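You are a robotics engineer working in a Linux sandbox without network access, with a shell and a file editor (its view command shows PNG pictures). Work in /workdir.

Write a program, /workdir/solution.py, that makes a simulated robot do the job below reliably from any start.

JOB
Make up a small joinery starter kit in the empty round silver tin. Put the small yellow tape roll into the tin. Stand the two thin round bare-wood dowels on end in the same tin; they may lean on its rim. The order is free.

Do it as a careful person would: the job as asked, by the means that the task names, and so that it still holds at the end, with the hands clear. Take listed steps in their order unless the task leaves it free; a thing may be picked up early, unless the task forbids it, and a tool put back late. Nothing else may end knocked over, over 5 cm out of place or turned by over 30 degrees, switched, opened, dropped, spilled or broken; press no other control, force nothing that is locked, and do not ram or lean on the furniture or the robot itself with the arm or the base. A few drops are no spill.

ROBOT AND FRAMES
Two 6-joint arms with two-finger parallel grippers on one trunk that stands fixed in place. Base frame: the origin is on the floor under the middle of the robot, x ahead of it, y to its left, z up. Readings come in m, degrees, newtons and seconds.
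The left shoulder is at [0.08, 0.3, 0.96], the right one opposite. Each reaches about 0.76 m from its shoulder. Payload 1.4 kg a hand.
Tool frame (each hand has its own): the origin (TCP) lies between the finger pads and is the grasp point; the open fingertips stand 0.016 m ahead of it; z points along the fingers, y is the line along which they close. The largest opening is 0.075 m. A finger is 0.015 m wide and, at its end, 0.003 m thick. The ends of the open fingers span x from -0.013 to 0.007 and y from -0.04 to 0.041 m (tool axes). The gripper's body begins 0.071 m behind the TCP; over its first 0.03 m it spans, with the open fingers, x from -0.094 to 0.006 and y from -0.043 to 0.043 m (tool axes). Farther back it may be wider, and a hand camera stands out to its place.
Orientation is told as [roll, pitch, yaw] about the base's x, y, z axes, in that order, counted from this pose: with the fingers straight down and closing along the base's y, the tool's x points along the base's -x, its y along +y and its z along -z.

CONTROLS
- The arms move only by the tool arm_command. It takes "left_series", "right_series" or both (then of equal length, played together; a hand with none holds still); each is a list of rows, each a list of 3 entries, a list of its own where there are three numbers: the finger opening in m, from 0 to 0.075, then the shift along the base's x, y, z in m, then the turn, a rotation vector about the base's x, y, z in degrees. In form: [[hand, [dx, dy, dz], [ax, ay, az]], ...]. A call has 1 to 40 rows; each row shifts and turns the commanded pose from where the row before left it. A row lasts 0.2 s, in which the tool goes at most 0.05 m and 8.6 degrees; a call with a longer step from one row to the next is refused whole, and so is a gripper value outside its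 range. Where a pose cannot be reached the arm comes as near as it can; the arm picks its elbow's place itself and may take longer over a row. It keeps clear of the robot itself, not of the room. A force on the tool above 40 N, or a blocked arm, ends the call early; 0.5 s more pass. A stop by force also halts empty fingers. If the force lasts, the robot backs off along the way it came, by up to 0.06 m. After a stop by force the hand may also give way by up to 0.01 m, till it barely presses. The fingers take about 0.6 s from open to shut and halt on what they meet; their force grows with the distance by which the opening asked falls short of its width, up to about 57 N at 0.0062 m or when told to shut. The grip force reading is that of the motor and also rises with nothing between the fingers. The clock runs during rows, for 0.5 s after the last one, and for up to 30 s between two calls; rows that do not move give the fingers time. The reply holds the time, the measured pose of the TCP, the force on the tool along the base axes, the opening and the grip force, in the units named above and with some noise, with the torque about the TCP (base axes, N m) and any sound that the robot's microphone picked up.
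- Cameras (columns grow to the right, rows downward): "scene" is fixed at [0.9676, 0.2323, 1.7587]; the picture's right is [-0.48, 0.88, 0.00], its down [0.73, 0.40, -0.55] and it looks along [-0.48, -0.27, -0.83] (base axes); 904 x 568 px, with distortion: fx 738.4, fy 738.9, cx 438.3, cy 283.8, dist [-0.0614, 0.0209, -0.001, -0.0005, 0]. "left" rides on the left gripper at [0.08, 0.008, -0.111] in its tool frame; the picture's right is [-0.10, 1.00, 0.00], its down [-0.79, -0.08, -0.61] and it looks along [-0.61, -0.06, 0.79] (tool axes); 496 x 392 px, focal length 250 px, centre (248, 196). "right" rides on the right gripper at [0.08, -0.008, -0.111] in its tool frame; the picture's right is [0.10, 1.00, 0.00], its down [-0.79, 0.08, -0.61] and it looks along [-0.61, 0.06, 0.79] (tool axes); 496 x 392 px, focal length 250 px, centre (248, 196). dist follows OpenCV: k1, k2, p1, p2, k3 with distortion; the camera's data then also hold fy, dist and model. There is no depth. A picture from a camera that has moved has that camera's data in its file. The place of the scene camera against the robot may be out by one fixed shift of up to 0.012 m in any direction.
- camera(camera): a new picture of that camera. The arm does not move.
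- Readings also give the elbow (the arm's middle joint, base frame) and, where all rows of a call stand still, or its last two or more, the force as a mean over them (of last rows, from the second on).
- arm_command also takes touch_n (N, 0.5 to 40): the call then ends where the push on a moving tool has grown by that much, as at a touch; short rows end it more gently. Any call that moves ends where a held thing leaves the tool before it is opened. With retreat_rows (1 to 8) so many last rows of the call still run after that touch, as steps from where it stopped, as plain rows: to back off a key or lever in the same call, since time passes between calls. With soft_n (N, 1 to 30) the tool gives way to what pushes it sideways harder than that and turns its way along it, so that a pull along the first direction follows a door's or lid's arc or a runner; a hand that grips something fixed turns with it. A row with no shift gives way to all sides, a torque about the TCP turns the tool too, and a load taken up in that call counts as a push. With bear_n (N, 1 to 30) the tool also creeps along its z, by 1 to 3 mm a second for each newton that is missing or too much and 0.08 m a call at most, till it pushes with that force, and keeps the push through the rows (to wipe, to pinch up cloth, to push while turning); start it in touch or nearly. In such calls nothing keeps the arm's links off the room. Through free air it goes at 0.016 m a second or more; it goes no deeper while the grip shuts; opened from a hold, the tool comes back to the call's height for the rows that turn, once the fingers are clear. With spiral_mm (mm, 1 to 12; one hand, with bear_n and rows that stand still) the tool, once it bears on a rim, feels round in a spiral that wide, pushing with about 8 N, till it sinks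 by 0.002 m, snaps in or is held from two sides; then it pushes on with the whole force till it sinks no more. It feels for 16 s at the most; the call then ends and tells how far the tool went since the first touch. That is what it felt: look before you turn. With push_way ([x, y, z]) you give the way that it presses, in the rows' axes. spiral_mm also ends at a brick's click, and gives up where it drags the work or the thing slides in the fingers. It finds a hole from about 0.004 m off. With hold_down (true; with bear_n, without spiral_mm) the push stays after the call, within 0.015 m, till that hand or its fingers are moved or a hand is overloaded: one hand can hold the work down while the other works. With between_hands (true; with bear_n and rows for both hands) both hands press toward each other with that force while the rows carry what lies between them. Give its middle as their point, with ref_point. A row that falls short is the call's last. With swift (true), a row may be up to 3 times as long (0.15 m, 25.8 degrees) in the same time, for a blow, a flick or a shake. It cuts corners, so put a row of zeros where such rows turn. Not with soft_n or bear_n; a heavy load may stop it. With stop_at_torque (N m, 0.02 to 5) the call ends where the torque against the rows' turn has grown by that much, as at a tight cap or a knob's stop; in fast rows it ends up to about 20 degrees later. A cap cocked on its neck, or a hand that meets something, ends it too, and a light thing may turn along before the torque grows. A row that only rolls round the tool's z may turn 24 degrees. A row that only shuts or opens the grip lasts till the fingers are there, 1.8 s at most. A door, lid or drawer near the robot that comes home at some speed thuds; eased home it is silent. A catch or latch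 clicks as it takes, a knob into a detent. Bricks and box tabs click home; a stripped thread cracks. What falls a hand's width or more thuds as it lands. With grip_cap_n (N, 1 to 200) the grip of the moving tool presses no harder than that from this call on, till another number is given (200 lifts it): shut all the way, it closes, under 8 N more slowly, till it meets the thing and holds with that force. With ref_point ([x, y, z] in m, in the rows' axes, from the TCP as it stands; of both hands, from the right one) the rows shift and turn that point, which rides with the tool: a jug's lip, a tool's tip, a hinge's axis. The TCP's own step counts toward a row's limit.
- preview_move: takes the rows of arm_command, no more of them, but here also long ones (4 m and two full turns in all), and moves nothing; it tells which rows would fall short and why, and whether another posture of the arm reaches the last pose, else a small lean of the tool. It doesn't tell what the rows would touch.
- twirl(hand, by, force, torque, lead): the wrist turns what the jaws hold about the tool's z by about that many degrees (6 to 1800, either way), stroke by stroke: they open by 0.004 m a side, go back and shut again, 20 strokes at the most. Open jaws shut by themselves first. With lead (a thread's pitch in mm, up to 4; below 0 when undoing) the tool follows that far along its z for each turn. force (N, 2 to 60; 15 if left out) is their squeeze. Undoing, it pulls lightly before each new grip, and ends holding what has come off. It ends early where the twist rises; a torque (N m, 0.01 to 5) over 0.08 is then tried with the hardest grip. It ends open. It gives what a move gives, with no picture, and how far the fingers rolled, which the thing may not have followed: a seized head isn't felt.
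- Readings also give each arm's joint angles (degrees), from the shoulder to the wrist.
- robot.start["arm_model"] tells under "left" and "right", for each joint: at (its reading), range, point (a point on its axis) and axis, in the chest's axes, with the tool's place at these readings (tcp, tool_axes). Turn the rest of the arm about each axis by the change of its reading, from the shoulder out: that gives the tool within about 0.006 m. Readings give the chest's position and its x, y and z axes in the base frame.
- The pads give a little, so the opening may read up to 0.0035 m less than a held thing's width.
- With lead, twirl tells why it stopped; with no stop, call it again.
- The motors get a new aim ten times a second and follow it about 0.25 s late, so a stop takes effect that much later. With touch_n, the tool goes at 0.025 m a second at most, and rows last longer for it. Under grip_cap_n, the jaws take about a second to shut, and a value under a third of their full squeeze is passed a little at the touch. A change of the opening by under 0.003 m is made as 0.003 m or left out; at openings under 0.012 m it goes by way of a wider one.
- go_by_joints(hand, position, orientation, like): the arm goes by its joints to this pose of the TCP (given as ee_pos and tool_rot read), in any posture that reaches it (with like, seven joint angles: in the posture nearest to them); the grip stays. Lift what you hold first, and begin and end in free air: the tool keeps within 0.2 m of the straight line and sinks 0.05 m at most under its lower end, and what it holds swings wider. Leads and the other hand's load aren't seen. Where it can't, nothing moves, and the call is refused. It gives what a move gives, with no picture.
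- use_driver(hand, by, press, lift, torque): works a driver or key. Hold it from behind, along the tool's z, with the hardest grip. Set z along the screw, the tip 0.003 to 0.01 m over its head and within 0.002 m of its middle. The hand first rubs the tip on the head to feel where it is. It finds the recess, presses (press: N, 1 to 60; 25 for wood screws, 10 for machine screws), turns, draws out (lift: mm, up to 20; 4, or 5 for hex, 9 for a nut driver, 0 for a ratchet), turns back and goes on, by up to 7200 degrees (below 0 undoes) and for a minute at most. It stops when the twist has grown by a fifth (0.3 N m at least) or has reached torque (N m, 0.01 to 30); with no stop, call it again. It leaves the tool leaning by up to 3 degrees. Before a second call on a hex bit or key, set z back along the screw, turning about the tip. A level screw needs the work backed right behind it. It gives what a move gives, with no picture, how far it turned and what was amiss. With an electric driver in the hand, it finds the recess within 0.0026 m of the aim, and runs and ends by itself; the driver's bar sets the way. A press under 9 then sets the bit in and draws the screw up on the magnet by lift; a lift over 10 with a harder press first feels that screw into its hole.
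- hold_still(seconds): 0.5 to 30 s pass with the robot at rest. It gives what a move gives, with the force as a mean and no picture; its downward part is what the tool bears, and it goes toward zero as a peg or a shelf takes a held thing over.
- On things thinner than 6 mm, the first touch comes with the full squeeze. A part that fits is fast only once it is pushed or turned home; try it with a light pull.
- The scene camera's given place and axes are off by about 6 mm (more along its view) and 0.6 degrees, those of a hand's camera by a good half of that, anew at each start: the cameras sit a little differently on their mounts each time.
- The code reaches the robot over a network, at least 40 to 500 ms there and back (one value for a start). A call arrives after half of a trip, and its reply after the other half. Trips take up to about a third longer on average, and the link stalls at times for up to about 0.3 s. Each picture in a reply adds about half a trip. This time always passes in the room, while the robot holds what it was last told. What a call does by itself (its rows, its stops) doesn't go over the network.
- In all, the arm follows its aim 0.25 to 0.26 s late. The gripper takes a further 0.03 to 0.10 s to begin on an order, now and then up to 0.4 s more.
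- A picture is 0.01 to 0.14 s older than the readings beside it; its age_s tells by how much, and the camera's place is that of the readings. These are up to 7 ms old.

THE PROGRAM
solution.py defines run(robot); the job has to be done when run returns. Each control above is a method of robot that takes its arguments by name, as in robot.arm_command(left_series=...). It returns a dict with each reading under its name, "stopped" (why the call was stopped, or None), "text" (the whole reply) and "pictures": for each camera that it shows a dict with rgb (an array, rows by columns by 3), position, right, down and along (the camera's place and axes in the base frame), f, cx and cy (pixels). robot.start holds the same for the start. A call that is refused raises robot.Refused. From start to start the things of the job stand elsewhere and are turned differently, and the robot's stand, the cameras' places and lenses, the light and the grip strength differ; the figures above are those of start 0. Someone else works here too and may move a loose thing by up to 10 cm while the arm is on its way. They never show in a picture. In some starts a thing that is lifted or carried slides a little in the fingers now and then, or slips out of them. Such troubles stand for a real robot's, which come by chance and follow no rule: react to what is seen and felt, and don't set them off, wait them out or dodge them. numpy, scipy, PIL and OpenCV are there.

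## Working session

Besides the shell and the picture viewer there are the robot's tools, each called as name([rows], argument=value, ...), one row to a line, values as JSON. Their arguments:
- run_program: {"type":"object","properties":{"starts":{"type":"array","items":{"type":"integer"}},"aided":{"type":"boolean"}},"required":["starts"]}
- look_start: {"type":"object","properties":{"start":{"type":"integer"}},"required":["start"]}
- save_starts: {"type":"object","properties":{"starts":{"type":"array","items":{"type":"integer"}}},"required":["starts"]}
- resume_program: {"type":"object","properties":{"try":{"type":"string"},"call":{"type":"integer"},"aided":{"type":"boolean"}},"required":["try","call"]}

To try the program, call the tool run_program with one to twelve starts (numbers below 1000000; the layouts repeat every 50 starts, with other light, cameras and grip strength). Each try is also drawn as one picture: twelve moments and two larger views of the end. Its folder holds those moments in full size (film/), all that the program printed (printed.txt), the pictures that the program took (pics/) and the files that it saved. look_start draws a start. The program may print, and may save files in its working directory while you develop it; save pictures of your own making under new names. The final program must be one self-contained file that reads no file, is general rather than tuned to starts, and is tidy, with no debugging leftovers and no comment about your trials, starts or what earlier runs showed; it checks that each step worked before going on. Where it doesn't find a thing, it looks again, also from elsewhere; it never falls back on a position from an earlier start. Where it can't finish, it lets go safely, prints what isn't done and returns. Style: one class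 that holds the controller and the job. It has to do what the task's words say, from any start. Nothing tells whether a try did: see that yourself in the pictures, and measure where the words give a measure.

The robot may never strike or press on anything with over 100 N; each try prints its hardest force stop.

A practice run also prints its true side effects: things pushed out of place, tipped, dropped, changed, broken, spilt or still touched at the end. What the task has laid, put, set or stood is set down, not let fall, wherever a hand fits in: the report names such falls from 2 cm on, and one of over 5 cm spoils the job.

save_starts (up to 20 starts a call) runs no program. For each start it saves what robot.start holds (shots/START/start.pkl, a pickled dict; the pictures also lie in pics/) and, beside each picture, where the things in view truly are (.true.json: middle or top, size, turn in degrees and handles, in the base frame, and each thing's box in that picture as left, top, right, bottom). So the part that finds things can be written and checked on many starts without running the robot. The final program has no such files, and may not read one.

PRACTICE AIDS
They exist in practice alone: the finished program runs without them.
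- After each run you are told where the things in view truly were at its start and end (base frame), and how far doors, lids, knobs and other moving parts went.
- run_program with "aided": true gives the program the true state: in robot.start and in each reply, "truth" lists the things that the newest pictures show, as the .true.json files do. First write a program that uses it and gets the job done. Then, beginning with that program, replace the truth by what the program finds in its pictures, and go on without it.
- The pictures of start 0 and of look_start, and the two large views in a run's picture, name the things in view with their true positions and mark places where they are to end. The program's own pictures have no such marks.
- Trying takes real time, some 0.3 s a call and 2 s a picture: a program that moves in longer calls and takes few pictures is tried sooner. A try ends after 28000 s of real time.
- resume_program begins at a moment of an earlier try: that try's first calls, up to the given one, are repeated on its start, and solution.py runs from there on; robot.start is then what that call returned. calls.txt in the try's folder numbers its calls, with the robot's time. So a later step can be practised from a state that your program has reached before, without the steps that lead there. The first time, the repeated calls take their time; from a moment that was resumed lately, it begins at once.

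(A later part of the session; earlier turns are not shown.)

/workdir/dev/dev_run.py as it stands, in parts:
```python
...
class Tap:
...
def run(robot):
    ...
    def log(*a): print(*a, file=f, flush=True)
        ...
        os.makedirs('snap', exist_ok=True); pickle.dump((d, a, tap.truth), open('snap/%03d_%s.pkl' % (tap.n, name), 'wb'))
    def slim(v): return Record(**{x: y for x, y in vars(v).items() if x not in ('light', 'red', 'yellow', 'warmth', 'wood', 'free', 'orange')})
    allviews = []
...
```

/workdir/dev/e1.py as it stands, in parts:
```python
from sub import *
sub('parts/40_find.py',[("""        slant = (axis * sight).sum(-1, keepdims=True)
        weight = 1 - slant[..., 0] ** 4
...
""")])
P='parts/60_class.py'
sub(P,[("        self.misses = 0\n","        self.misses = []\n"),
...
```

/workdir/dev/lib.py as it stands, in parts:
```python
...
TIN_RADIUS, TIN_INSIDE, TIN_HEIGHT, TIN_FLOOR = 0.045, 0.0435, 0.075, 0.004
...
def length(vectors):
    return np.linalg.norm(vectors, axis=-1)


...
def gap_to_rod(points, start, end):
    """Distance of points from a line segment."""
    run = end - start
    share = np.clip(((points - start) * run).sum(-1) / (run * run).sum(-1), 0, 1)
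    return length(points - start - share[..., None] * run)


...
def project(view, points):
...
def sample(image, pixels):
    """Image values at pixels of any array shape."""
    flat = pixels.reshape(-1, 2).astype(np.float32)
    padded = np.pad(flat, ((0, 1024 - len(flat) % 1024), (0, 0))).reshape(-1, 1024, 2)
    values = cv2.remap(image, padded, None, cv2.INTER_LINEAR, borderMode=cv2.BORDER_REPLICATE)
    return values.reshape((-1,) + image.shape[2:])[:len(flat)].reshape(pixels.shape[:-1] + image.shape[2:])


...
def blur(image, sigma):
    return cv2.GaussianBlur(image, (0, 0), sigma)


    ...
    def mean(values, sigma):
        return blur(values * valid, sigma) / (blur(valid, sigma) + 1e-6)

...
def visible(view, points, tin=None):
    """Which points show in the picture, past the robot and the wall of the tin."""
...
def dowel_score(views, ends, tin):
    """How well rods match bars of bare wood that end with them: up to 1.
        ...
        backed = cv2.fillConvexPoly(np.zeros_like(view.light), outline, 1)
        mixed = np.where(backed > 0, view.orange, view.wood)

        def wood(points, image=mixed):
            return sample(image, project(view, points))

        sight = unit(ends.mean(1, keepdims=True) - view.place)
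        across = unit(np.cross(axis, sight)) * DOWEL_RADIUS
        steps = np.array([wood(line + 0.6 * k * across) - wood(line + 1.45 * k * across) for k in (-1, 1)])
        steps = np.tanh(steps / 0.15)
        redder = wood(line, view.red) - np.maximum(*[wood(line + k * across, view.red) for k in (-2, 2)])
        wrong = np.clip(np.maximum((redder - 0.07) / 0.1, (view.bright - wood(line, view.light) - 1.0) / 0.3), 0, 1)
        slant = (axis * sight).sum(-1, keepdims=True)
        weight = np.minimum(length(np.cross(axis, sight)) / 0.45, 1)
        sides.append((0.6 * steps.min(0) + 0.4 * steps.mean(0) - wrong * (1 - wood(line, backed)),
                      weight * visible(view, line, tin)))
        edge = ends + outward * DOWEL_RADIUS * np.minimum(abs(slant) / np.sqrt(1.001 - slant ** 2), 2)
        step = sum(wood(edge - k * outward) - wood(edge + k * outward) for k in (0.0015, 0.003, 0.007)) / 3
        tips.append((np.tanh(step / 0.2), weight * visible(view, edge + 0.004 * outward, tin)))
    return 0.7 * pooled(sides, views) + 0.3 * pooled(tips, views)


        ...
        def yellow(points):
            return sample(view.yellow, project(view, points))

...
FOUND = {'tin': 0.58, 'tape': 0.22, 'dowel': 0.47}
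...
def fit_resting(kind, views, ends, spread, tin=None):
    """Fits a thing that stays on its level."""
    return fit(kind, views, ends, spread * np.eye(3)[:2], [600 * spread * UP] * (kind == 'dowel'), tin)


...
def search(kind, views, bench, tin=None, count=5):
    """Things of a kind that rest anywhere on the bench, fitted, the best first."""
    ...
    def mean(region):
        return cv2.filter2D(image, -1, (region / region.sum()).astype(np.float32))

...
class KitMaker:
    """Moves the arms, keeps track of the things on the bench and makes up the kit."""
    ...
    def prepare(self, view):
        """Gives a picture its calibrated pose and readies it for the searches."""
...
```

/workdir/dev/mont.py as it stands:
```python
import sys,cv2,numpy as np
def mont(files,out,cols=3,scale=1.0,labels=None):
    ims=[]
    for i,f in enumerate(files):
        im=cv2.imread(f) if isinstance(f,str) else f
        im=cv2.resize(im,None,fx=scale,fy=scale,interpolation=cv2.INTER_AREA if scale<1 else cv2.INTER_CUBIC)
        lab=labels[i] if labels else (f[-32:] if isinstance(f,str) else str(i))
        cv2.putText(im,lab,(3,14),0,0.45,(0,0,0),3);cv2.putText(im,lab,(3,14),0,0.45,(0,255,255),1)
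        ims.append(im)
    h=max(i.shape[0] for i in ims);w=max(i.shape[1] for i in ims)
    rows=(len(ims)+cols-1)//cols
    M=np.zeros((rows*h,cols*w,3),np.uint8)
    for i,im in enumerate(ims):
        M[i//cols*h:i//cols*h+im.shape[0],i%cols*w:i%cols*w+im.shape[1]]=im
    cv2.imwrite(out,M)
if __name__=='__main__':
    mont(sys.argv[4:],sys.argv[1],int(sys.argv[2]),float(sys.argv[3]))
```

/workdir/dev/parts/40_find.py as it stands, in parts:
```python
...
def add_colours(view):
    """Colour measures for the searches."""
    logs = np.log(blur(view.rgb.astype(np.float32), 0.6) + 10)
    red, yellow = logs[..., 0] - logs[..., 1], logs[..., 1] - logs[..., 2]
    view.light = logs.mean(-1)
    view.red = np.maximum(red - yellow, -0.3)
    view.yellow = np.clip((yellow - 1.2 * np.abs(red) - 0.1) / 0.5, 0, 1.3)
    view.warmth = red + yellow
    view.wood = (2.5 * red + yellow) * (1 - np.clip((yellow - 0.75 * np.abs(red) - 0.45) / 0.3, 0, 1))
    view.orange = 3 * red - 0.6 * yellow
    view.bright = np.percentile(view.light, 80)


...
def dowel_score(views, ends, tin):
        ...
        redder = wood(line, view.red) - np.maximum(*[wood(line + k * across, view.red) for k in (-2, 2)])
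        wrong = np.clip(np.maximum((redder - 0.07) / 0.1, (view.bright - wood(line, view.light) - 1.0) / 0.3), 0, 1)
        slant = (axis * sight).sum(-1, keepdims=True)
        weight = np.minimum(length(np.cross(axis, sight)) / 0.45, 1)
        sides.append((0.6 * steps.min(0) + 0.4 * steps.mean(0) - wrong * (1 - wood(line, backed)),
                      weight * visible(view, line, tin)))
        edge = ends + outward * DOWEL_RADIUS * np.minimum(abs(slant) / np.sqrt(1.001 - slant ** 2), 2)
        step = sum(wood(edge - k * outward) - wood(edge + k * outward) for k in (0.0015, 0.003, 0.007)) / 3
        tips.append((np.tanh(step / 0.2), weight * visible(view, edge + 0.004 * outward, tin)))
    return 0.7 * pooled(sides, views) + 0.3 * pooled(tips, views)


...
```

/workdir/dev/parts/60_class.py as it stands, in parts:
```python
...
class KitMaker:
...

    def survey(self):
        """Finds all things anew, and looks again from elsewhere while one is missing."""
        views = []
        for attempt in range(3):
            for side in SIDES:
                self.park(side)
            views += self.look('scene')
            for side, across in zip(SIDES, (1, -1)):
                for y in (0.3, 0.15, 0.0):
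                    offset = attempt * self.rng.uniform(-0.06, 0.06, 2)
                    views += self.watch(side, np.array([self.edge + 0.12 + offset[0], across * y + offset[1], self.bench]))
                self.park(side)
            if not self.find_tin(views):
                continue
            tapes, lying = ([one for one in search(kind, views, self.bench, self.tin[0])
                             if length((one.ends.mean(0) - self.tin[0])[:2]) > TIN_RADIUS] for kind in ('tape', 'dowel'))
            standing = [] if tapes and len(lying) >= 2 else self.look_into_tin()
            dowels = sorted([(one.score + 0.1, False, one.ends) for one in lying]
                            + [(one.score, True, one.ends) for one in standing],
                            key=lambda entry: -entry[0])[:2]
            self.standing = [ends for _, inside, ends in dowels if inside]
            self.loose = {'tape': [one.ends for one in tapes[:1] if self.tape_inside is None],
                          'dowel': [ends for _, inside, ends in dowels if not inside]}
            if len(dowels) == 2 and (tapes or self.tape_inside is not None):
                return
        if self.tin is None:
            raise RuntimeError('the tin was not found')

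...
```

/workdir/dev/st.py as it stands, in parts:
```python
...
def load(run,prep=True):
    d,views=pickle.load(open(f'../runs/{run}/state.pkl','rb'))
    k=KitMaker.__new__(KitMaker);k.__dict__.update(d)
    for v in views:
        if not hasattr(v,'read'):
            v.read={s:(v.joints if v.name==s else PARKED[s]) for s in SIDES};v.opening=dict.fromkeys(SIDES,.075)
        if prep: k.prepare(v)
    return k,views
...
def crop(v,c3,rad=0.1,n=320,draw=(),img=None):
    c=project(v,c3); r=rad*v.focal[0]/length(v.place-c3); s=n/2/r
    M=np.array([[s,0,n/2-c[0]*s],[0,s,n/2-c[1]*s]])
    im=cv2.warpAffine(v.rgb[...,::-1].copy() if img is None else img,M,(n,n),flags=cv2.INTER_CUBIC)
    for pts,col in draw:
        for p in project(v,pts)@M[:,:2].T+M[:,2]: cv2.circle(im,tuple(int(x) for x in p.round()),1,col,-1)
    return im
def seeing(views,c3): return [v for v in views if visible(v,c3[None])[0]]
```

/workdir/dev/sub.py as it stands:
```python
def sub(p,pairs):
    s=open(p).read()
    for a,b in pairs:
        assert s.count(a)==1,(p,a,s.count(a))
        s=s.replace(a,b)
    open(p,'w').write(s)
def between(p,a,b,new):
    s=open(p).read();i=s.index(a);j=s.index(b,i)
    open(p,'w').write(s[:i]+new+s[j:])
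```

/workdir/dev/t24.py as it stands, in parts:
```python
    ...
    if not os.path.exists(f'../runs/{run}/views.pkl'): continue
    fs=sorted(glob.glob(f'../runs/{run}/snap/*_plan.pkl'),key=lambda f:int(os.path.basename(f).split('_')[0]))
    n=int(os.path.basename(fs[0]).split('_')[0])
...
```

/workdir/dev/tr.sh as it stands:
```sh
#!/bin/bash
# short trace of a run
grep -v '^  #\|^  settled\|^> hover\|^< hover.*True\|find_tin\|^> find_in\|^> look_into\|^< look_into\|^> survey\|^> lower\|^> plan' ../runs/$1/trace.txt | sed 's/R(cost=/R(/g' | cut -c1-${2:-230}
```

```bash
cd /workdir/dev; ls ../runs | tr '\n' ' '; cat t25.py; grep -n "fit_resting dowel" ../runs/01[34]*/trace.txt | awk '{print $NF}' | tr -d ')]' | sort -n | tr '\n' ' '
```

```text
002_start4 003_start7 004_start12 004_start16 004_start4 004_start9 005_start0 005_start1 005_start16 005_start3 005_start6 006_start7 007_start0 007_start3 008_start0 008_start7 009_start0 009_start7 010_start1 010_start7 011_start0 011_start17 011_start2 011_start3 011_start4 011_start5 012_start0 012_start10 012_start3 012_start5 012_start8 012_start9 013_start0 013_start10 013_start11 013_start12 013_start13 013_start14 014_start15 014_start16 014_start18 014_start19 014_start53 014_start55 014_start6 014_start67 from st import *
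import lib,glob,os,sys,re,json
a,b=eval(sys.argv[1])
orig=lib.add_colours
def feat(view):
    orig(view)
    logs=np.log(blur(view.rgb.astype(np.float32),0.6)+10)
    red,yellow=logs[...,0]-logs[...,1],logs[...,1]-logs[...,2]
    view.wood=(a*red+b*yellow)*(1-np.clip((yellow-0.75*np.abs(red)-0.45)/0.3,0,1))
lib.add_colours=feat;lib.FOUND['dowel']=.3
T,F,H=[],[],[]
def err(k,tr,ends):
    tin=[np.array(t['centre']) for t in tr if t['name'].endswith('tin')]
    if not tin: return None,None
    off=k.tin.mean(0)-tin[0]
    d=[np.array(t['centre'])+off for t in tr if t['name'].endswith('dowel')]
    e=[length(x-ends.mean(0)) for x in d]
    return (min(e),int(np.argmin(e))) if e else (None,None)
for run in sorted(glob.glob('../runs/01[1234]_start*')):
    run=os.path.basename(run)
    if not os.path.exists(f'../runs/{run}/views.pkl') or run in('011_start0',): continue
    allv=pickle.load(open(f'../runs/{run}/views.pkl','rb'))
    for f in sorted(glob.glob(f'../runs/{run}/snap/*_look_into_tin.pkl'))[-3:]:
        n=int(os.path.basename(f).split('_')[0])
        d,_,tr=pickle.load(open(f,'rb'));k=KitMaker.__new__(KitMaker);k.__dict__.update(d)
        V=[]
        for m,v in allv:
            if m>n:
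                V.append(k.prepare(Record(**vars(v))))
                if v.name=='scene':break
        if not V: continue
        r=search_standing(V,k.tin[0]);used=set()
        tin=[np.array(t['centre']) for t in tr if t['name'].endswith('tin')][0]
        true=sum(t['name'].endswith('dowel') and t['centre'][2]>.92 and length((np.array(t['centre'])-tin)[:2])<.05 for t in tr)
        for o in r:
            e,i=err(k,tr,o.ends)
            if e is not None and e<.011 and i not in used: used.add(i);T.append((round(o.score,2),run[2:]+':%d'%n))
            else: F.append((round(o.score,2),run[2:]+':%d'%n,true))
        if len(used)<true: print('missed',run,n,true,[(round(float(o.score),2),round(float(err(k,tr,o.ends)[0]),3)) for o in r])
    for f in sorted(glob.glob(f'../runs/{run}/snap/*_find_in_hand.pkl'))[:0]:
        d,ar,tr=pickle.load(open(f,'rb'));k=KitMaker.__new__(KitMaker);k.__dict__.update(d)
        kind=ar[1] if isinstance(ar[1],str) else k.held[ar[0]].kind
        if kind!='dowel':continue
        V=[k.prepare(v) for v in ar[-1]]
        if isinstance(ar[1],str): k.held={ar[0]:Record(kind='dowel',ends=ar[2])}
        k.find_in_hand(ar[0],V);ends=carry(k.held[ar[0]].ends,*k.pose(ar[0]));e,i=err(k,tr,ends)
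        if e is not None:
            H.append((dowel_score(V,ends[None],k.tin[0])[0],e*1e3))
            if e>.009: print('  hand',f[8:],[v.name for v in V],np.round(H[-1],2))
print((a,b),'true',len(T),np.round(np.percentile([t[0] for t in T],[0,10,50]),2),[(float(x),y) for x,y in sorted(T)[:3]]);print(' false',[(float(x),y,z) for x,y,z in sorted(F)[::-1][:6]])
0.07 0.12 0.2 0.34 0.34 0.35 0.36 0.39 0.51 0.66 0.72 0.72 0.73 0.73 0.73 0.74 0.77 0.79 0.79 0.81 0.82 0.83 0.83 0.88 0.88 0.89 0.9 0.9 0.91 0.92 0.93 0.94 0.94 0.94 0.95 0.95 0.95 0.95 0.95 0.95 0.95 0.95 0.96 0.96 0.96 0.97 0.97 0.97 0.97 0.97 0.98 0.98 0.98 0.98 0.99 0.99 0.99 0.99 0.99 0.99 0.99 0.99 0.99 0.99 0.99 0.99 0.99 0.99 0.99 0.99 1.0 1.0 1.0 1.0 
```

```bash
cd /workdir/dev; grep -n "fit_resting dowel" ../runs/01[34]*/trace.txt | awk '{s=$NF; gsub(/[)\]]/,"",s); if (s<0.7) print}' | cut -c1-150; ./tr.sh 014_start55 170 | sed -n 1,80p
```

```text
../runs/013_start0/trace.txt:346:    fit_resting dowel [('[0.588,0.105,0.89]', 0.12)]
../runs/013_start14/trace.txt:393:    fit_resting dowel [('[0.526,0.154,0.887]', 0.07)]
../runs/014_start53/trace.txt:346:    fit_resting dowel [('[0.686,0.003,0.888]', 0.36)]
../runs/014_start53/trace.txt:408:    fit_resting dowel [('[0.686,0.003,0.888]', 0.34)]
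../runs/014_start53/trace.txt:466:    fit_resting dowel [('[0.688,0.004,0.888]', 0.51)]
../runs/014_start53/trace.txt:470:    fit_resting dowel [('[0.683,0.003,0.888]', 0.2)]
../runs/014_start53/trace.txt:532:    fit_resting dowel [('[0.687,0.003,0.888]', 0.39)]
../runs/014_start53/trace.txt:593:    fit_resting dowel [('[0.685,0.003,0.888]', 0.35)]
../runs/014_start53/trace.txt:658:    fit_resting dowel [('[0.68,0.002,0.888]', 0.34)]
../runs/014_start55/trace.txt:584:    fit_resting dowel [('[0.51,0.066,0.893]', 0.66)]
    search tin [('[0.619,0.004,0.925]', 0.8)]
    search tape [('[0.65,-0.205,0.897]', 0.7)]
    search dowel [('[0.638,0.231,0.893]', 0.93)]
    search_inside  [('[0.612,-0.014,0.901]', 0.02)]
    search_standing  []
    fit_resting tin [('[0.619,0.004,0.925]', 0.77)]
    search tape [('[0.65,-0.205,0.897]', 0.69)]
    search dowel [('[0.638,0.232,0.893]', 0.89), ('[0.508,0.072,0.893]', 0.49)]
< survey #110 tin [0.619,0.004,0.888] tape ['[0.65,-0.205,0.888]'] in None lying ['[0.638,0.232,0.893]', '[0.508,0.072,0.893]'] standing [] cpu 18
> tin_goal #110 
< tin_goal #110 [0.57,-0.095,0.888] cpu 0.0
> shift_tin #110 [0.57,-0.095,0.888]
    fit_resting tin [('[0.618,0.005,0.925]', 0.81)]
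< lower #116 True cpu 0.0
< lower #122 True cpu 0.0
< shift_tin #125 None cpu 0.5
    fit_resting tin [('[0.592,-0.005,0.925]', 0.17)]
    search tin [('[0.573,-0.088,0.925]', 0.73)]
    search tape [('[0.65,-0.204,0.897]', 0.6)]
    search dowel [('[0.637,0.232,0.893]', 0.9), ('[0.507,0.074,0.893]', 0.49)]
< survey #144 tin [0.573,-0.088,0.888] tape ['[0.65,-0.204,0.888]'] in None lying ['[0.637,0.232,0.893]', '[0.507,0.074,0.893]'] standing [] cpu 6
> tin_goal #144 
< tin_goal #144 None cpu 0.0
< plan #144 R(3.784,side=right,grasp=R(1.485,swerve=[0.0,0.0,0.0],key=[-1,41],held=[[0.011,0.022,0.019],[-0.001,0.022,0.005]]),aside=None) cpu 0.6
> take #144 right tape [[0.65,-0.204,0.888],[0.65,-0.204,0.907]] R(1.485,swerve=[0.0,0.0,0.0],key=[-1,41],held=[[0.011,0.022,0.019],[-0.001,0.022,0.005]])
    fit_resting tin [('[0.575,-0.087,0.925]', 0.84)]
    fit_resting tape [('[0.652,-0.202,0.897]', 0.8)]
    fit_resting tape [('[0.653,-0.202,0.897]', 0.77)]
< lower #151 True cpu 0.0
< take #154 True cpu 0.3
> deliver #154 right
    fit_resting tin [('[0.573,-0.088,0.925]', 0.76)]
    fit tape [('[0.57,-0.089,1.002]', 0.75)]
    fit tape [('[0.57,-0.089,1.002]', 0.75)]
< find_in_hand #162 True cpu 0.9
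> set_in #162 right R(2.465,swerve=[0.0,0.0,0.0],fall=0.01216,room=0.006081)
< lower #171 True cpu 0.0
> is_down #171 right
    fit_resting tin [('[0.573,-0.088,0.925]', 0.85)]
< is_down #173 True cpu 0.1
< set_in #177 None cpu 0.2
< deliver #177 None cpu 1.8
> lay_down #177 right None
< lay_down #177 None cpu 0.0
    fit_resting tin [('[0.574,-0.087,0.925]', 0.77)]
    search tape [('[0.578,-0.091,0.897]', 0.42)]
    search dowel [('[0.637,0.232,0.893]', 0.97), ('[0.508,0.072,0.893]', 0.59)]
    search_inside  [('[0.574,-0.095,0.901]', 0.56)]
    search_standing  []
< survey #206 tin [0.574,-0.087,0.888] tape [] in [0.3, -7.4, 4.0] lying ['[0.637,0.232,0.893]', '[0.508,0.072,0.893]'] standing [] cpu 8
> tin_goal #206 
< tin_goal #206 [0.619,0.004,0.888] cpu 0.0
> shift_tin #206 [0.619,0.004,0.888]
    fit_resting tin [('[0.573,-0.086,0.925]', 0.86)]
< lower #213 True cpu 0.0
< lower #219 True cpu 0.0
< shift_tin #222 None cpu 0.5
    fit_resting tin [('[0.583,-0.071,0.925]', 0.19)]
    search tin [('[0.623,0.005,0.925]', 0.79)]
    search tape [('[0.631,-0.006,0.897]', 0.3)]
    search dowel [('[0.636,0.232,0.893]', 0.86)]
    search_inside  [('[0.627,0.004,0.901]', 0.61)]
    search_standing  []
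    fit_resting tin [('[0.623,0.005,0.925]', 0.78)]
    search tape [('[0.633,0.0,0.897]', 0.37)]
    search dowel [('[0.637,0.231,0.893]', 0.89)]
    search_inside  [('[0.628,0.002,0.901]', 0.61)]
    search_standing  []
    fit_resting tin [('[0.623,0.006,0.925]', 0.79)]
    search tape [('[0.632,-0.002,0.897]', 0.31)]
    search dowel [('[0.638,0.232,0.893]', 0.89)]
    search_inside  [('[0.628,0.004,0.901]', 0.66)]
    search_standing  []
< survey #308 tin [0.623,0.006,0.888] tape [] in [4.8, -1.5, 4.0] lying ['[0.638,0.232,0.893]'] standing [] cpu 26
> tin_goal #308 
< tin_goal #308 None cpu 0.0
< plan #308 R(1.883,side=left,grasp=R(1.107,swerve=[0.0,0.0,0.0],key=[180,32,0.126],held=[[-0.106,0.0,0.081],[0.013,-0.0,0.006]]),aside=None) cpu 0.5
> take #308 left dowel [[0.706,0.216,0.893],[0.569,0.247,0.893]] R(1.107,swerve=[0.0,0.0,0.0],key=[180,32,0.126],held=[[-0.106,0.0,0.081],[0.013,-0.0,0.006]])
    fit_resting tin [('[0.623,0.004,0.925]', 0.78)]
    fit_resting dowel [('[0.64,0.231,0.893]', 0.98)]
```

```bash
cd /workdir/dev; cat > t32.py <<'E'
from st import *
import lib,glob,os,sys,inspect
src=inspect.getsource(lib.dowel_score)
def variant(name):
    s=src
    if 'S' in name:
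        s=s.replace("weight * visible(view, line, tin)))","weight * visible(view, line, tin) * sample(view.usable, project(view, line))))")
        s=s.replace("weight * visible(view, edge + 0.004 * outward, tin)))","weight * visible(view, edge + 0.004 * outward, tin) * sample(view.usable, project(view, edge))))")
    if 'M' in name:
        s=s.replace("wood(line + 0.6 * k * across) -","np.maximum(wood(line + 0.55 * k * across), wood(line + 0.85 * k * across)) -")
    if 'E' in name:
        s=s.replace("wood(line + 0.6 * k * across) -","wood(line + 0.75 * k * across) -")
    if 'G' in name:
        s=s.replace("steps = np.tanh(steps / 0.15)","steps = np.tanh(steps / (0.15*sample(view.usable, project(view, line))))").replace("step / 0.2)","step / (0.2*sample(view.usable, project(view, edge))))")
    exec(s,vars(lib))
orig=lib.add_colours
def feat(view):
    orig(view)
    view.usable=1-0.6*blur((view.rgb[...,0]>250).astype(np.float32),2)
lib.add_colours=feat
sets=[]
for run in sorted(glob.glob('../runs/01[234]_start*')):
    run=os.path.basename(run)
    if not os.path.exists(f'../runs/{run}/views.pkl'): continue
    fs=sorted(glob.glob(f'../runs/{run}/snap/*_plan.pkl'),key=lambda f:int(os.path.basename(f).split('_')[0]))
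    n=int(os.path.basename(fs[0]).split('_')[0])
    d,a,tr=pickle.load(open(fs[0],'rb'));k=KitMaker.__new__(KitMaker);k.__dict__.update(d)
    V=[v for m,v in pickle.load(open(f'../runs/{run}/views.pkl','rb')) if m<=n][-7:]
    if len(k.loose['dowel'])==2: sets.append((run,k,V))
print([s[0][2:] for s in sets])
lib.FOUND['dowel']=-1
for name in sys.argv[1:]:
    variant(name)
    T,F,S,B=[],[],[],[]
    for run,k,V in sets:
        views=[k.prepare(Record(**vars(v))) for v in V]
        r=search('dowel',views,k.bench,k.tin[0])
        ok=[o for o in r if min(length(o.ends.mean(0)-e.mean(0)) for e in k.loose['dowel'])<.01]
        T.append(min([o.score for o in ok]) if len(ok)==2 else 0);F.append(max([o.score for o in r if not any(o is x for x in ok)]+[0]))
        for o in ok:
            for v in views[1:]:
                if length(v.place-o.ends.mean(0))<.33 and visible(v,np.linspace(*o.ends,9),k.tin[0]).all():
                    f=fit_resting('dowel',[v],o.ends,.003,k.tin[0]);S.append(f.score);B.append(gap_to_rod(f.ends.mean(0),*o.ends)*1e3)
    print(name,'true',np.round(T,2),'\n       false',np.round(F,2),'\n single',len(S),np.round(np.sort(S)[:10],2),'bias',np.round(np.sort(B)[::-1][:8],1),flush=True)
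E
(OMP_NUM_THREADS=1 python3 t32.py A S M > o1.txt 2>&1 &) ; OMP_NUM_THREADS=1 python3 t32.py E G MG > o2.txt 2>&1; sleep 15; cat o1.txt o2.txt
```

```text
['2_start0', '2_start10', '2_start3', '2_start5', '2_start8', '2_start9', '3_start0', '3_start10', '3_start11', '3_start12', '3_start13', '3_start14', '4_start15', '4_start16', '4_start18', '4_start19', '4_start53', '4_start55', '4_start6', '4_start67']
A true [0.82 0.96 0.93 0.84 0.93 0.88 0.85 0.91 0.77 0.92 0.92 0.95 0.9  0.92 0.91 0.82 0.89 0.49 0.93 0.9 ] 
       false [0.31 0.25 0.29 0.32 0.27 0.42 0.26 0.47 0.35 0.32 0.31 0.29 0.29 0.32 0.18 0.32 0.34 0.31 0.47 0.2 ] 
 single 10 [0.7  0.81 0.83 0.92 0.96 0.97 0.98 0.98 0.98 0.99] bias [2.6 1.2 1.1 1.  0.6 0.6 0.2 0. ]
S true [0.82 0.96 0.93 0.84 0.93 0.88 0.85 0.91 0.77 0.92 0.92 0.95 0.9  0.92 0.91 0.82 0.89 0.49 0.93 0.9 ] 
       false [0.31 0.25 0.29 0.32 0.27 0.42 0.26 0.47 0.35 0.32 0.31 0.29 0.29 0.32 0.18 0.32 0.34 0.31 0.47 0.2 ] 
 single 10 [0.7  0.81 0.83 0.92 0.96 0.97 0.98 0.98 0.98 0.99] bias [2.6 1.2 1.1 1.  0.6 0.6 0.2 0. ]
M true [0.82 0.96 0.93 0.84 0.93 0.88 0.85 0.91 0.77 0.92 0.92 0.95 0.9  0.92 0.91 0.82 0.89 0.49 0.93 0.9 ] 
       false [0.31 0.25 0.29 0.32 0.27 0.42 0.26 0.47 0.35 0.32 0.31 0.29 0.29 0.32 0.18 0.32 0.34 0.31 0.47 0.2 ] 
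 single 10 [0.7  0.81 0.83 0.92 0.96 0.97 0.98 0.98 0.98 0.99] bias [2.6 1.2 1.1 1.  0.6 0.6 0.2 0. ]
['2_start0', '2_start10', '2_start3', '2_start5', '2_start8', '2_start9', '3_start0', '3_start10', '3_start11', '3_start12', '3_start13', '3_start14', '4_start15', '4_start16', '4_start18', '4_start19', '4_start53', '4_start55', '4_start6', '4_start67']
E true [0.82 0.96 0.93 0.84 0.93 0.88 0.85 0.91 0.77 0.92 0.92 0.95 0.9  0.92 0.91 0.82 0.89 0.49 0.93 0.9 ] 
       false [0.31 0.25 0.29 0.32 0.27 0.42 0.26 0.47 0.35 0.32 0.31 0.29 0.29 0.32 0.18 0.32 0.34 0.31 0.47 0.2 ] 
 single 10 [0.7  0.81 0.83 0.92 0.96 0.97 0.98 0.98 0.98 0.99] bias [2.6 1.2 1.1 1.  0.6 0.6 0.2 0. ]
G true [0.82 0.96 0.93 0.84 0.93 0.88 0.85 0.91 0.77 0.92 0.92 0.95 0.9  0.92 0.91 0.82 0.89 0.49 0.93 0.9 ] 
       false [0.31 0.25 0.29 0.32 0.27 0.42 0.26 0.47 0.35 0.32 0.31 0.29 0.29 0.32 0.18 0.32 0.34 0.31 0.47 0.2 ] 
 single 10 [0.7  0.81 0.83 0.92 0.96 0.97 0.98 0.98 0.98 0.99] bias [2.6 1.2 1.1 1.  0.6 0.6 0.2 0. ]
MG true [0.82 0.96 0.93 0.84 0.93 0.88 0.85 0.91 0.77 0.92 0.92 0.95 0.9  0.92 0.91 0.82 0.89 0.49 0.93 0.9 ] 
       false [0.31 0.25 0.29 0.32 0.27 0.42 0.26 0.47 0.35 0.32 0.31 0.29 0.29 0.32 0.18 0.32 0.34 0.31 0.47 0.2 ] 
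 single 10 [0.7  0.81 0.83 0.92 0.96 0.97 0.98 0.98 0.98 0.99] bias [2.6 1.2 1.1 1.  0.6 0.6 0.2 0. ]
```

```bash
cd /workdir/dev; sed -i "s/    exec(s,vars(lib))/    exec(s,vars(lib));lib.SCORES['dowel']=lib.dowel_score/; s/<.33 and/<.4 and/" t32.py
cat > t33.py <<'E'
from st import *
import lib,glob,os,sys
lib.FOUND['dowel']=.36
ims=[];labs=[]
for run in ['013_start10','014_start6','012_start9']:
    fs=sorted(glob.glob(f'../runs/{run}/snap/*_plan.pkl'),key=lambda f:int(os.path.basename(f).split('_')[0]))
    n=int(os.path.basename(fs[0]).split('_')[0])
    d,a,tr=pickle.load(open(fs[0],'rb'));k=KitMaker.__new__(KitMaker);k.__dict__.update(d)
    V=[k.prepare(v) for m,v in pickle.load(open(f'../runs/{run}/views.pkl','rb')) if m<=n][-7:]
    r=search('dowel',V,k.bench,k.tin[0])
    for o in r[2:]:
        print(run,o.ends,o.score,k.tin[0])
        c=o.ends.mean(0)
        for v in seeing(V,c)[:5]:
            ims.append(crop(v,c,.1,300,[(o.ends,(0,0,255))]));labs.append('%s %s %.2f'%(run[3:],v.name,dowel_score([v],o.ends[None],k.tin[0])[0]))
mont(ims,'m.png',5,1,labs)
E
OMP_NUM_THREADS=1 python3 t33.py; (OMP_NUM_THREADS=1 python3 t32.py A S M > o1.txt 2>&1 &) ; OMP_NUM_THREADS=1 python3 t32.py E G MG > o2.txt 2>&1; sleep 15; grep -v start o1.txt o2.txt -h
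```

```text
013_start10 [[ 0.362 -0.539  0.893]
 [ 0.356 -0.399  0.893]] 0.4690475889086846 [ 0.507 -0.176  0.888]
013_start10 [[ 0.431 -0.56   0.893]
 [ 0.432 -0.42   0.893]] 0.36258210500883936 [ 0.507 -0.176  0.888]
014_start6 [[0.607 0.222 0.884]
 [0.614 0.362 0.884]] 0.46705447432274616 [0.47  0.021 0.879]
012_start9 [[0.836 0.506 0.891]
 [0.839 0.646 0.891]] 0.42355888994379964 [0.506 0.    0.886]
A true [0.82 0.96 0.93 0.84 0.93 0.88 0.85 0.91 0.77 0.92 0.92 0.95 0.9  0.92 0.91 0.82 0.89 0.49 0.93 0.9 ] 
       false [0.31 0.25 0.29 0.32 0.27 0.42 0.26 0.47 0.35 0.32 0.31 0.29 0.29 0.32 0.18 0.32 0.34 0.31 0.47 0.2 ] 
 single 44 [0.62 0.7  0.78 0.81 0.83 0.86 0.9  0.91 0.91 0.92] bias [3.7 2.6 1.8 1.6 1.4 1.4 1.2 1.1]
S true [0.82 0.96 0.93 0.84 0.93 0.88 0.85 0.91 0.77 0.92 0.92 0.95 0.9  0.91 0.91 0.82 0.89 0.55 0.93 0.9 ] 
       false [0.32 0.25 0.29 0.32 0.27 0.42 0.26 0.47 0.35 0.31 0.31 0.29 0.29 0.32 0.18 0.32 0.34 0.31 0.47 0.2 ] 
 single 44 [0.62 0.7  0.78 0.82 0.84 0.86 0.9  0.9  0.91 0.92] bias [3.6 2.5 2.  1.8 1.6 1.4 1.4 1.2]
M true [0.86 0.96 0.93 0.84 0.93 0.89 0.88 0.92 0.78 0.92 0.92 0.96 0.9  0.92 0.92 0.82 0.89 0.6  0.93 0.91] 
       false [0.33 0.29 0.29 0.33 0.27 0.43 0.28 0.48 0.4  0.32 0.32 0.31 0.29 0.34 0.21 0.32 0.46 0.29 0.49 0.2 ] 
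 single 44 [0.64 0.73 0.78 0.82 0.84 0.87 0.9  0.93 0.93 0.93] bias [3.9 2.2 2.  1.7 1.6 1.4 1.3 1.2]
E true [0.73 0.94 0.92 0.83 0.91 0.87 0.73 0.89 0.76 0.89 0.91 0.94 0.87 0.91 0.87 0.81 0.87 0.55 0.93 0.89] 
       false [0.28 0.22 0.27 0.28 0.25 0.4  0.19 0.45 0.33 0.29 0.3  0.28 0.26 0.22 0.16 0.31 0.36 0.28 0.43 0.18] 
 single 45 [0.61 0.66 0.77 0.79 0.8  0.83 0.83 0.86 0.9  0.92] bias [2.6 1.7 1.5 1.2 1.2 1.2 1.2 1.1]
G true [0.85 0.96 0.93 0.86 0.93 0.88 0.87 0.91 0.77 0.92 0.93 0.95 0.9  0.92 0.91 0.82 0.89 0.56 0.93 0.91] 
       false [0.37 0.25 0.29 0.32 0.27 0.42 0.31 0.47 0.37 0.33 0.32 0.3  0.29 0.36 0.19 0.32 0.34 0.34 0.47 0.21] 
 single 44 [0.63 0.76 0.78 0.84 0.87 0.87 0.9  0.92 0.93 0.93] bias [3.1 2.6 1.6 1.4 1.4 1.4 1.3 1.2]
MG true [0.88 0.96 0.93 0.87 0.93 0.89 0.9  0.92 0.78 0.92 0.93 0.96 0.9  0.92 0.92 0.83 0.89 0.66 0.93 0.91] 
       false [0.39 0.29 0.29 0.33 0.27 0.43 0.33 0.48 0.41 0.33 0.36 0.31 0.29 0.37 0.21 0.32 0.46 0.35 0.49 0.21] 
 single 45 [0.66 0.78 0.79 0.85 0.88 0.88 0.9  0.93 0.93 0.93] bias [3.1 2.3 1.7 1.6 1.5 1.4 1.4 1.3]
```

View /workdir/dev/m.png

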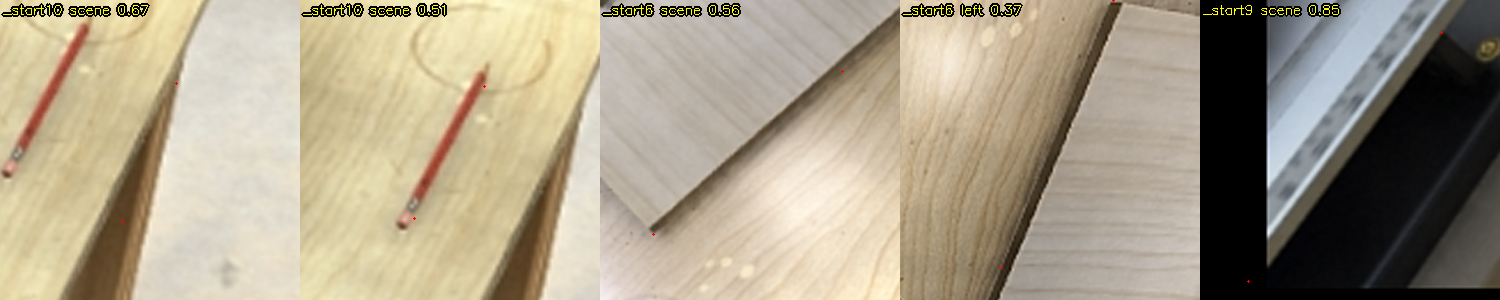

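```bash
cd /workdir/dev; python3 - <<'E'
s=open('t32.py').read()
s=s.replace("def feat(view):\n    orig(view)","""src2=inspect.getsource(orig);MODE=['']
def feat(view):
    s=src2
    if 'R' in MODE[0]:
        s=s.replace("    view.light =","    clipped = blur((view.rgb[..., 0] > 252).astype(np.float32), 0.8)\\n    plain = (clipped < 0.01) & (logs[...,0] > 5.2) & (yellow > 0.1)\\n    ratio = np.median(red[plain] / yellow[plain]) if plain.any() else 0.4\\n    red = red + clipped * np.clip(ratio * yellow - red, 0, None)\\n    view.light =")
    if 'F' in MODE[0]:
        s=s.replace("    view.light =","    clipped = blur((view.rgb[..., 0] > 252).astype(np.float32), 0.8)\\n    red = red + clipped * np.clip(0.35 * yellow - red, 0, None)\\n    view.light =")
    d=dict(vars(lib));exec(s,d);d['add_colours'](view)""").replace("    variant(name)\n","    variant(name);MODE[0]=name\n")
open('t32.py','w').write(s)
E
(OMP_NUM_THREADS=1 python3 t32.py R F SG > o1.txt 2>&1 &) ; OMP_NUM_THREADS=1 python3 t32.py RG RS FG > o2.txt 2>&1; sleep 15; grep -v start o1.txt o2.txt -h
```

```text
R true [0.9  0.95 0.93 0.84 0.93 0.88 0.9  0.91 0.77 0.92 0.92 0.95 0.9  0.91 0.91 0.82 0.89 0.53 0.92 0.9 ] 
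       false [0.29 0.25 0.29 0.32 0.27 0.42 0.29 0.47 0.35 0.3  0.3  0.29 0.29 0.25 0.18 0.32 0.34 0.33 0.32 0.18] 
 single 44 [0.62 0.7  0.78 0.86 0.88 0.89 0.9  0.92 0.93 0.93] bias [3.6 1.6 1.4 1.4 1.3 1.2 1.1 1. ]
F true [0.83 0.94 0.93 0.84 0.93 0.87 0.82 0.91 0.77 0.92 0.92 0.95 0.9  0.92 0.91 0.82 0.89 0.56 0.93 0.9 ] 
       false [0.27 0.25 0.29 0.32 0.27 0.42 0.24 0.47 0.35 0.3  0.3  0.29 0.29 0.29 0.18 0.32 0.34 0.35 0.47 0.19] 
 single 44 [0.62 0.68 0.73 0.73 0.78 0.84 0.85 0.86 0.9  0.92] bias [3.9 3.5 3.5 1.6 1.4 1.4 1.1 1.1]
SG true [0.84 0.96 0.93 0.86 0.93 0.88 0.87 0.91 0.77 0.92 0.93 0.95 0.9  0.92 0.91 0.82 0.89 0.57 0.93 0.91] 
       false [0.36 0.25 0.29 0.32 0.27 0.42 0.3  0.47 0.36 0.32 0.32 0.3  0.29 0.35 0.19 0.32 0.34 0.33 0.47 0.2 ] 
 single 44 [0.64 0.75 0.78 0.85 0.87 0.87 0.9  0.92 0.93 0.93] bias [2.9 2.5 1.6 1.5 1.4 1.4 1.3 1.2]
RG true [0.95 0.96 0.93 0.86 0.93 0.88 0.95 0.91 0.77 0.92 0.93 0.95 0.9  0.92 0.91 0.82 0.89 0.58 0.93 0.91] 
       false [0.35 0.25 0.29 0.32 0.27 0.42 0.35 0.47 0.37 0.3  0.31 0.3  0.29 0.29 0.19 0.32 0.34 0.36 0.32 0.19] 
 single 44 [0.63 0.78 0.78 0.87 0.9  0.92 0.93 0.93 0.93 0.94] bias [3.2 1.6 1.4 1.4 1.3 1.2 1.1 1. ]
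RS true [0.91 0.96 0.93 0.84 0.93 0.88 0.91 0.91 0.77 0.92 0.92 0.95 0.9  0.91 0.91 0.82 0.89 0.58 0.93 0.9 ] 
       false [0.31 0.25 0.29 0.32 0.27 0.42 0.29 0.47 0.35 0.29 0.29 0.29 0.29 0.27 0.18 0.32 0.34 0.32 0.32 0.19] 
 single 45 [0.62 0.73 0.78 0.86 0.88 0.89 0.9  0.92 0.93 0.93] bias [3.7 1.6 1.4 1.4 1.3 1.2 1.1 1.1]
FG true [0.89 0.96 0.93 0.86 0.93 0.88 0.89 0.91 0.77 0.92 0.93 0.95 0.9  0.92 0.91 0.82 0.89 0.61 0.93 0.91] 
       false [0.28 0.25 0.29 0.32 0.27 0.42 0.29 0.47 0.37 0.31 0.32 0.3  0.29 0.32 0.19 0.32 0.34 0.38 0.47 0.2 ] 
 single 44 [0.63 0.75 0.78 0.87 0.89 0.9  0.9  0.92 0.92 0.93] bias [3.  1.8 1.6 1.4 1.4 1.2 1.1 1.1]
```

```bash
cd /workdir/dev; python3 - <<'E'
a=open('t32.py').read(); head=a[:a.index('sets=[]')]
b=open('t25.py').read()
b=head+"variant(sys.argv[1]);MODE[0]=sys.argv[1];lib.FOUND['dowel']=.3;a=b=0\n"+b[b.index("T,F,H=[]"):].replace("01[1234]","01[234]")
open('t34.py','w').write(b)
E
(OMP_NUM_THREADS=1 python3 t32.py RM RMG > o1.txt 2>&1;  OMP_NUM_THREADS=1 python3 t34.py RMG >> o1.txt 2>&1 ) & OMP_NUM_THREADS=1 python3 t34.py A > o2.txt 2>&1;OMP_NUM_THREADS=1 python3 t34.py RG >> o2.txt 2>&1; wait;  grep -v "^\['2" o1.txt o2.txt -h
```

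```text
RM true [0.91 0.95 0.93 0.84 0.93 0.89 0.91 0.92 0.78 0.92 0.92 0.96 0.9  0.92 0.92 0.82 0.89 0.61 0.93 0.91] 
       false [0.37 0.29 0.29 0.32 0.27 0.43 0.32 0.48 0.4  0.31 0.3  0.31 0.29 0.28 0.21 0.32 0.46 0.31 0.32 0.19] 
 single 45 [0.64 0.72 0.78 0.87 0.89 0.89 0.9  0.93 0.93 0.93] bias [3.8 1.7 1.6 1.4 1.3 1.1 1.  1. ]
RMG true [0.95 0.96 0.93 0.87 0.93 0.89 0.95 0.92 0.78 0.92 0.93 0.96 0.9  0.92 0.92 0.83 0.89 0.69 0.93 0.91] 
       false [0.44 0.29 0.29 0.33 0.27 0.43 0.38 0.48 0.42 0.32 0.35 0.31 0.29 0.36 0.21 0.32 0.46 0.37 0.32 0.19] 
 single 45 [0.71 0.78 0.83 0.88 0.9  0.93 0.93 0.93 0.93 0.94] bias [1.7 1.6 1.4 1.2 1.1 1.1 1.  1. ]
missed 013_start14 211 1 [(0.68, 0.012), (0.49, 0.021)]
(0, 0) true 61 [0.53 0.67 0.81] [(0.53, '3_start0:377'), (0.55, '3_start11:364'), (0.55, '3_start11:390')]
 false [(0.68, '3_start14:211', np.int64(1)), (0.49, '3_start14:211', np.int64(1)), (0.44, '4_start19:130', 0), (0.38, '3_start13:252', np.int64(1)), (0.37, '2_start9:153', 0), (0.36, '3_start12:186', np.int64(1))]
missed 013_start14 211 1 [(0.66, 0.012), (0.44, 0.02)]
(0, 0) true 61 [0.51 0.65 0.79] [(0.51, '3_start11:364'), (0.52, '3_start0:377'), (0.53, '3_start11:390')]
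 false [(0.66, '3_start14:211', np.int64(1)), (0.44, '3_start14:211', np.int64(1)), (0.34, '3_start13:252', np.int64(1)), (0.32, '4_start6:133', 0), (0.32, '3_start10:131', 0), (0.32, '2_start9:153', 0)]
missed 013_start14 211 1 [(0.66, 0.012), (0.44, 0.02)]
(0, 0) true 61 [0.52 0.65 0.79] [(0.52, '3_start0:377'), (0.52, '3_start11:364'), (0.53, '3_start11:390')]
 false [(0.66, '3_start14:211', np.int64(1)), (0.44, '3_start14:211', np.int64(1)), (0.34, '4_start19:130', 0), (0.34, '3_start13:252', np.int64(1)), (0.32, '4_start6:133', 0), (0.32, '3_start10:131', 0)]
```

```bash
cd /workdir/dev; python3 - <<'E'
from sub import *
sub('parts/40_find.py',[
('''    """Colour measures for the searches."""
    logs = np.log(blur(view.rgb.astype(np.float32), 0.6) + 10)
    red, yellow = logs[..., 0] - logs[..., 1], logs[..., 1] - logs[..., 2]
''','''    """Colour measures for the searches. Where glare clips the red of wood, it is estimated from green and blue."""
    logs = np.log(blur(view.rgb.astype(np.float32), 0.6) + 10)
    red, yellow = logs[..., 0] - logs[..., 1], logs[..., 1] - logs[..., 2]
    glare = blur((view.rgb[..., 0] > 252).astype(np.float32), 0.8)
    plain = (glare < 0.01) & (logs[..., 0] > 5.2) & (yellow > 0.1)
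    ratio = np.median(red[plain] / yellow[plain]) if plain.any() else 0.35
    restored = red + glare * np.clip(ratio * yellow - red, 0, None)
    view.contrast = 1 - 0.6 * blur(glare, 2)
'''),
("view.wood = (2.5 * red + yellow)","view.wood = (2.5 * restored + yellow)"),
("steps = np.tanh(steps / 0.15)","steps = np.tanh(steps / 0.15 / wood(line, view.contrast))"),
("np.tanh(step / 0.2), weight","np.tanh(step / 0.2 / wood(edge, view.contrast)), weight"),
])
sub('parts/60_class.py',[
('''            tapes, lying = ([one for one in search(kind, views, self.bench, self.tin[0])
                             if length((one.ends.mean(0) - self.tin[0])[:2]) > TIN_RADIUS] for kind in ('tape', 'dowel'))
''','''            tapes, lying = self.find_loose('tape', views), self.find_loose('dowel', views)
'''),
('''            dowels = sorted([(one.score + 0.1, False, one.ends) for one in lying]
                            + [(one.score, True, one.ends) for one in standing],
                            key=lambda entry: -entry[0])[:2]
            self.standing = [ends for _, inside, ends in dowels if inside]
            self.loose = {'tape': [one.ends for one in tapes[:1] if self.tape_inside is None],
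                          'dowel': [ends for _, inside, ends in dowels if not inside]}
''','''            dowels = sorted(lying + standing, key=lambda one: -one.score)[:2]
            self.standing = [one.ends for one in standing if one.score >= dowels[-1].score]
            self.loose = {'tape': [one.ends for one in tapes[:1] if self.tape_inside is None],
                          'dowel': [one.ends for one in lying if one.score >= dowels[-1].score]}
'''),
('''    def survey(self):''','''    def find_loose(self, kind, views):
        """The things of a kind that lie on the bench outside the tin, the best fit first."""
        return [one for one in search(kind, views, self.bench, self.tin[0])
                if length((one.ends.mean(0) - self.tin[0])[:2]) > TIN_RADIUS and one.ends[:, 0].mean() > self.edge - 0.02]

    def survey(self):'''),
])
sub('dev_run.py',[("'free', 'orange')","'free', 'orange', 'contrast')")])
E
./build.sh dev_run.py; (OMP_NUM_THREADS=1 python3 t32.py A > o1.txt 2>&1) & OMP_NUM_THREADS=1 python3 t34.py A > o2.txt 2>&1; wait;  grep -v "^\['2" o1.txt o2.txt -h
```

```text
A true [0.94 0.95 0.93 0.86 0.93 0.88 0.94 0.91 0.77 0.92 0.93 0.95 0.9  0.92 0.91 0.82 0.89 0.57 0.93 0.9 ] 
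       false [0.34 0.25 0.29 0.32 0.27 0.42 0.36 0.47 0.37 0.3  0.31 0.3  0.29 0.28 0.18 0.32 0.34 0.33 0.32 0.18] 
 single 44 [0.63 0.77 0.78 0.86 0.9  0.92 0.93 0.93 0.93 0.94] bias [3.7 1.6 1.4 1.4 1.2 1.2 1.1 1. ]
missed 013_start14 211 1 [(0.66, 0.012), (0.44, 0.02)]
(0, 0) true 61 [0.51 0.65 0.79] [(0.51, '3_start11:364'), (0.52, '3_start0:377'), (0.53, '3_start11:390')]
 false [(0.66, '3_start14:211', np.int64(1)), (0.44, '3_start14:211', np.int64(1)), (0.34, '4_start19:130', 0), (0.34, '3_start13:252', np.int64(1)), (0.32, '4_start6:133', 0), (0.32, '3_start10:131', 0)]
```

```bash
cd /workdir/dev; awk 'length>120 {print FILENAME":"FNR": "$0}' parts/*.py; python3 - <<'E'
import ast,re
s=open('lib.py').read();t=ast.parse(s)
names=set()
for n in ast.walk(t):
    if isinstance(n,(ast.FunctionDef,)): names.add(n.name)
    if isinstance(n,ast.Name) and isinstance(n.ctx,ast.Store): names.add(n.id)
    if isinstance(n,ast.Attribute) and isinstance(n.ctx,ast.Store): names.add(n.attr)
    if isinstance(n,ast.alias): names.add(n.asname or n.name)
    if isinstance(n,ast.arg): names.add(n.arg)
print([n for n in names if len(re.findall(r'\b%s\b'%n,s))<2])
for f in ast.walk(t):
    if isinstance(f,ast.FunctionDef):
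        st={n.id for n in ast.walk(f) if isinstance(n,ast.Name) and isinstance(n.ctx,ast.Store)}|{a.arg for a in f.args.args}
        ld={n.id for n in ast.walk(f) if isinstance(n,ast.Name) and isinstance(n.ctx,ast.Load)}
        if st-ld-{'_','self'}: print(f.name,st-ld-{'_','self'})
E
```

```text
parts/40_find.py:86:         outline = cv2.convexHull(project(view, tin + np.vstack([RING * 0.048, RING * 0.048 + TIN_HEIGHT * UP])).astype(np.int32))
parts/40_find.py:105:         tips.append((np.tanh(step / 0.2 / wood(edge, view.contrast)), weight * visible(view, edge + 0.004 * outward, tin)))
parts/55_grasp.py:85:         yaw, lean, pitch, inner = grid(np.arange(0.0, 360, 10), np.arange(-14.0, 15, 7), [0.0, 11, 22, 32, 41, 49], [-1, 1])
parts/55_grasp.py:94:     place = ends[1] + apply(about(2, yaw), inner[:, None] * [0, wall, 0] - middle * [1, 1, 0]) - (depth + low)[:, None] * UP
parts/55_grasp.py:96:     grasps = ranked(world, arm, place, about(2, yaw) @ axes, cost, hand_balls(OPENING[kind]), 400 if kind == 'tape' else 2000)
parts/55_grasp.py:116:     landing = centre + uphill * (TAPE_RADIUS * (1 - abs(along[:, 2:])) + TAPE_HEIGHT / 2 * length(along[:, :2])[:, None])
parts/55_grasp.py:144:                                                   np.arange(-21.0, 22, 7), np.arange(-16.0, 49, 8), [0.105, 0.115, 0.126])
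parts/55_grasp.py:208:         for setting in ranked(world, arm, place, axes, cost, hand_balls(0.025), count, held[0], footings.swerves[which]):
parts/55_grasp.py:227:     spots = ranked(world, arm, place, axes, np.where(free, cost[pick] - cost.min(), np.inf), np.vstack([hand, thing]), 300)
parts/60_class.py:277:                 if length((one.ends.mean(0) - self.tin[0])[:2]) > TIN_RADIUS and one.ends[:, 0].mean() > self.edge - 0.02]
parts/60_class.py:289:                     views += self.watch(side, np.array([self.edge + 0.12 + offset[0], across * y + offset[1], self.bench]))
parts/60_class.py:320:             grasp.cost += 2.5 * sum(length(grasp.place - miss.place) < 0.03 and grasp.axes[:, 2] @ miss.axes[:, 2] > 0.93
parts/60_class.py:438:                 place, axes, cost = (np.array([getattr(one, key) for one in grasps]) for key in ('place', 'axes', 'cost'))
parts/60_class.py:462:         fits = [fit(held.kind, views, carry(held.ends, place, axes), k * shifts, k * turns, self.tin[0], 0.04) for k in (1, 4)]
parts/60_class.py:510:         if self.lower(side, setting, [HOVER, 0.075, 0.06, 0.045, 0.03, 0.012]) and self.holds(side) and self.is_down(side):
['cKDTree', '__init__']
tin_score {'tin'}
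calibrate {'axes'}
```

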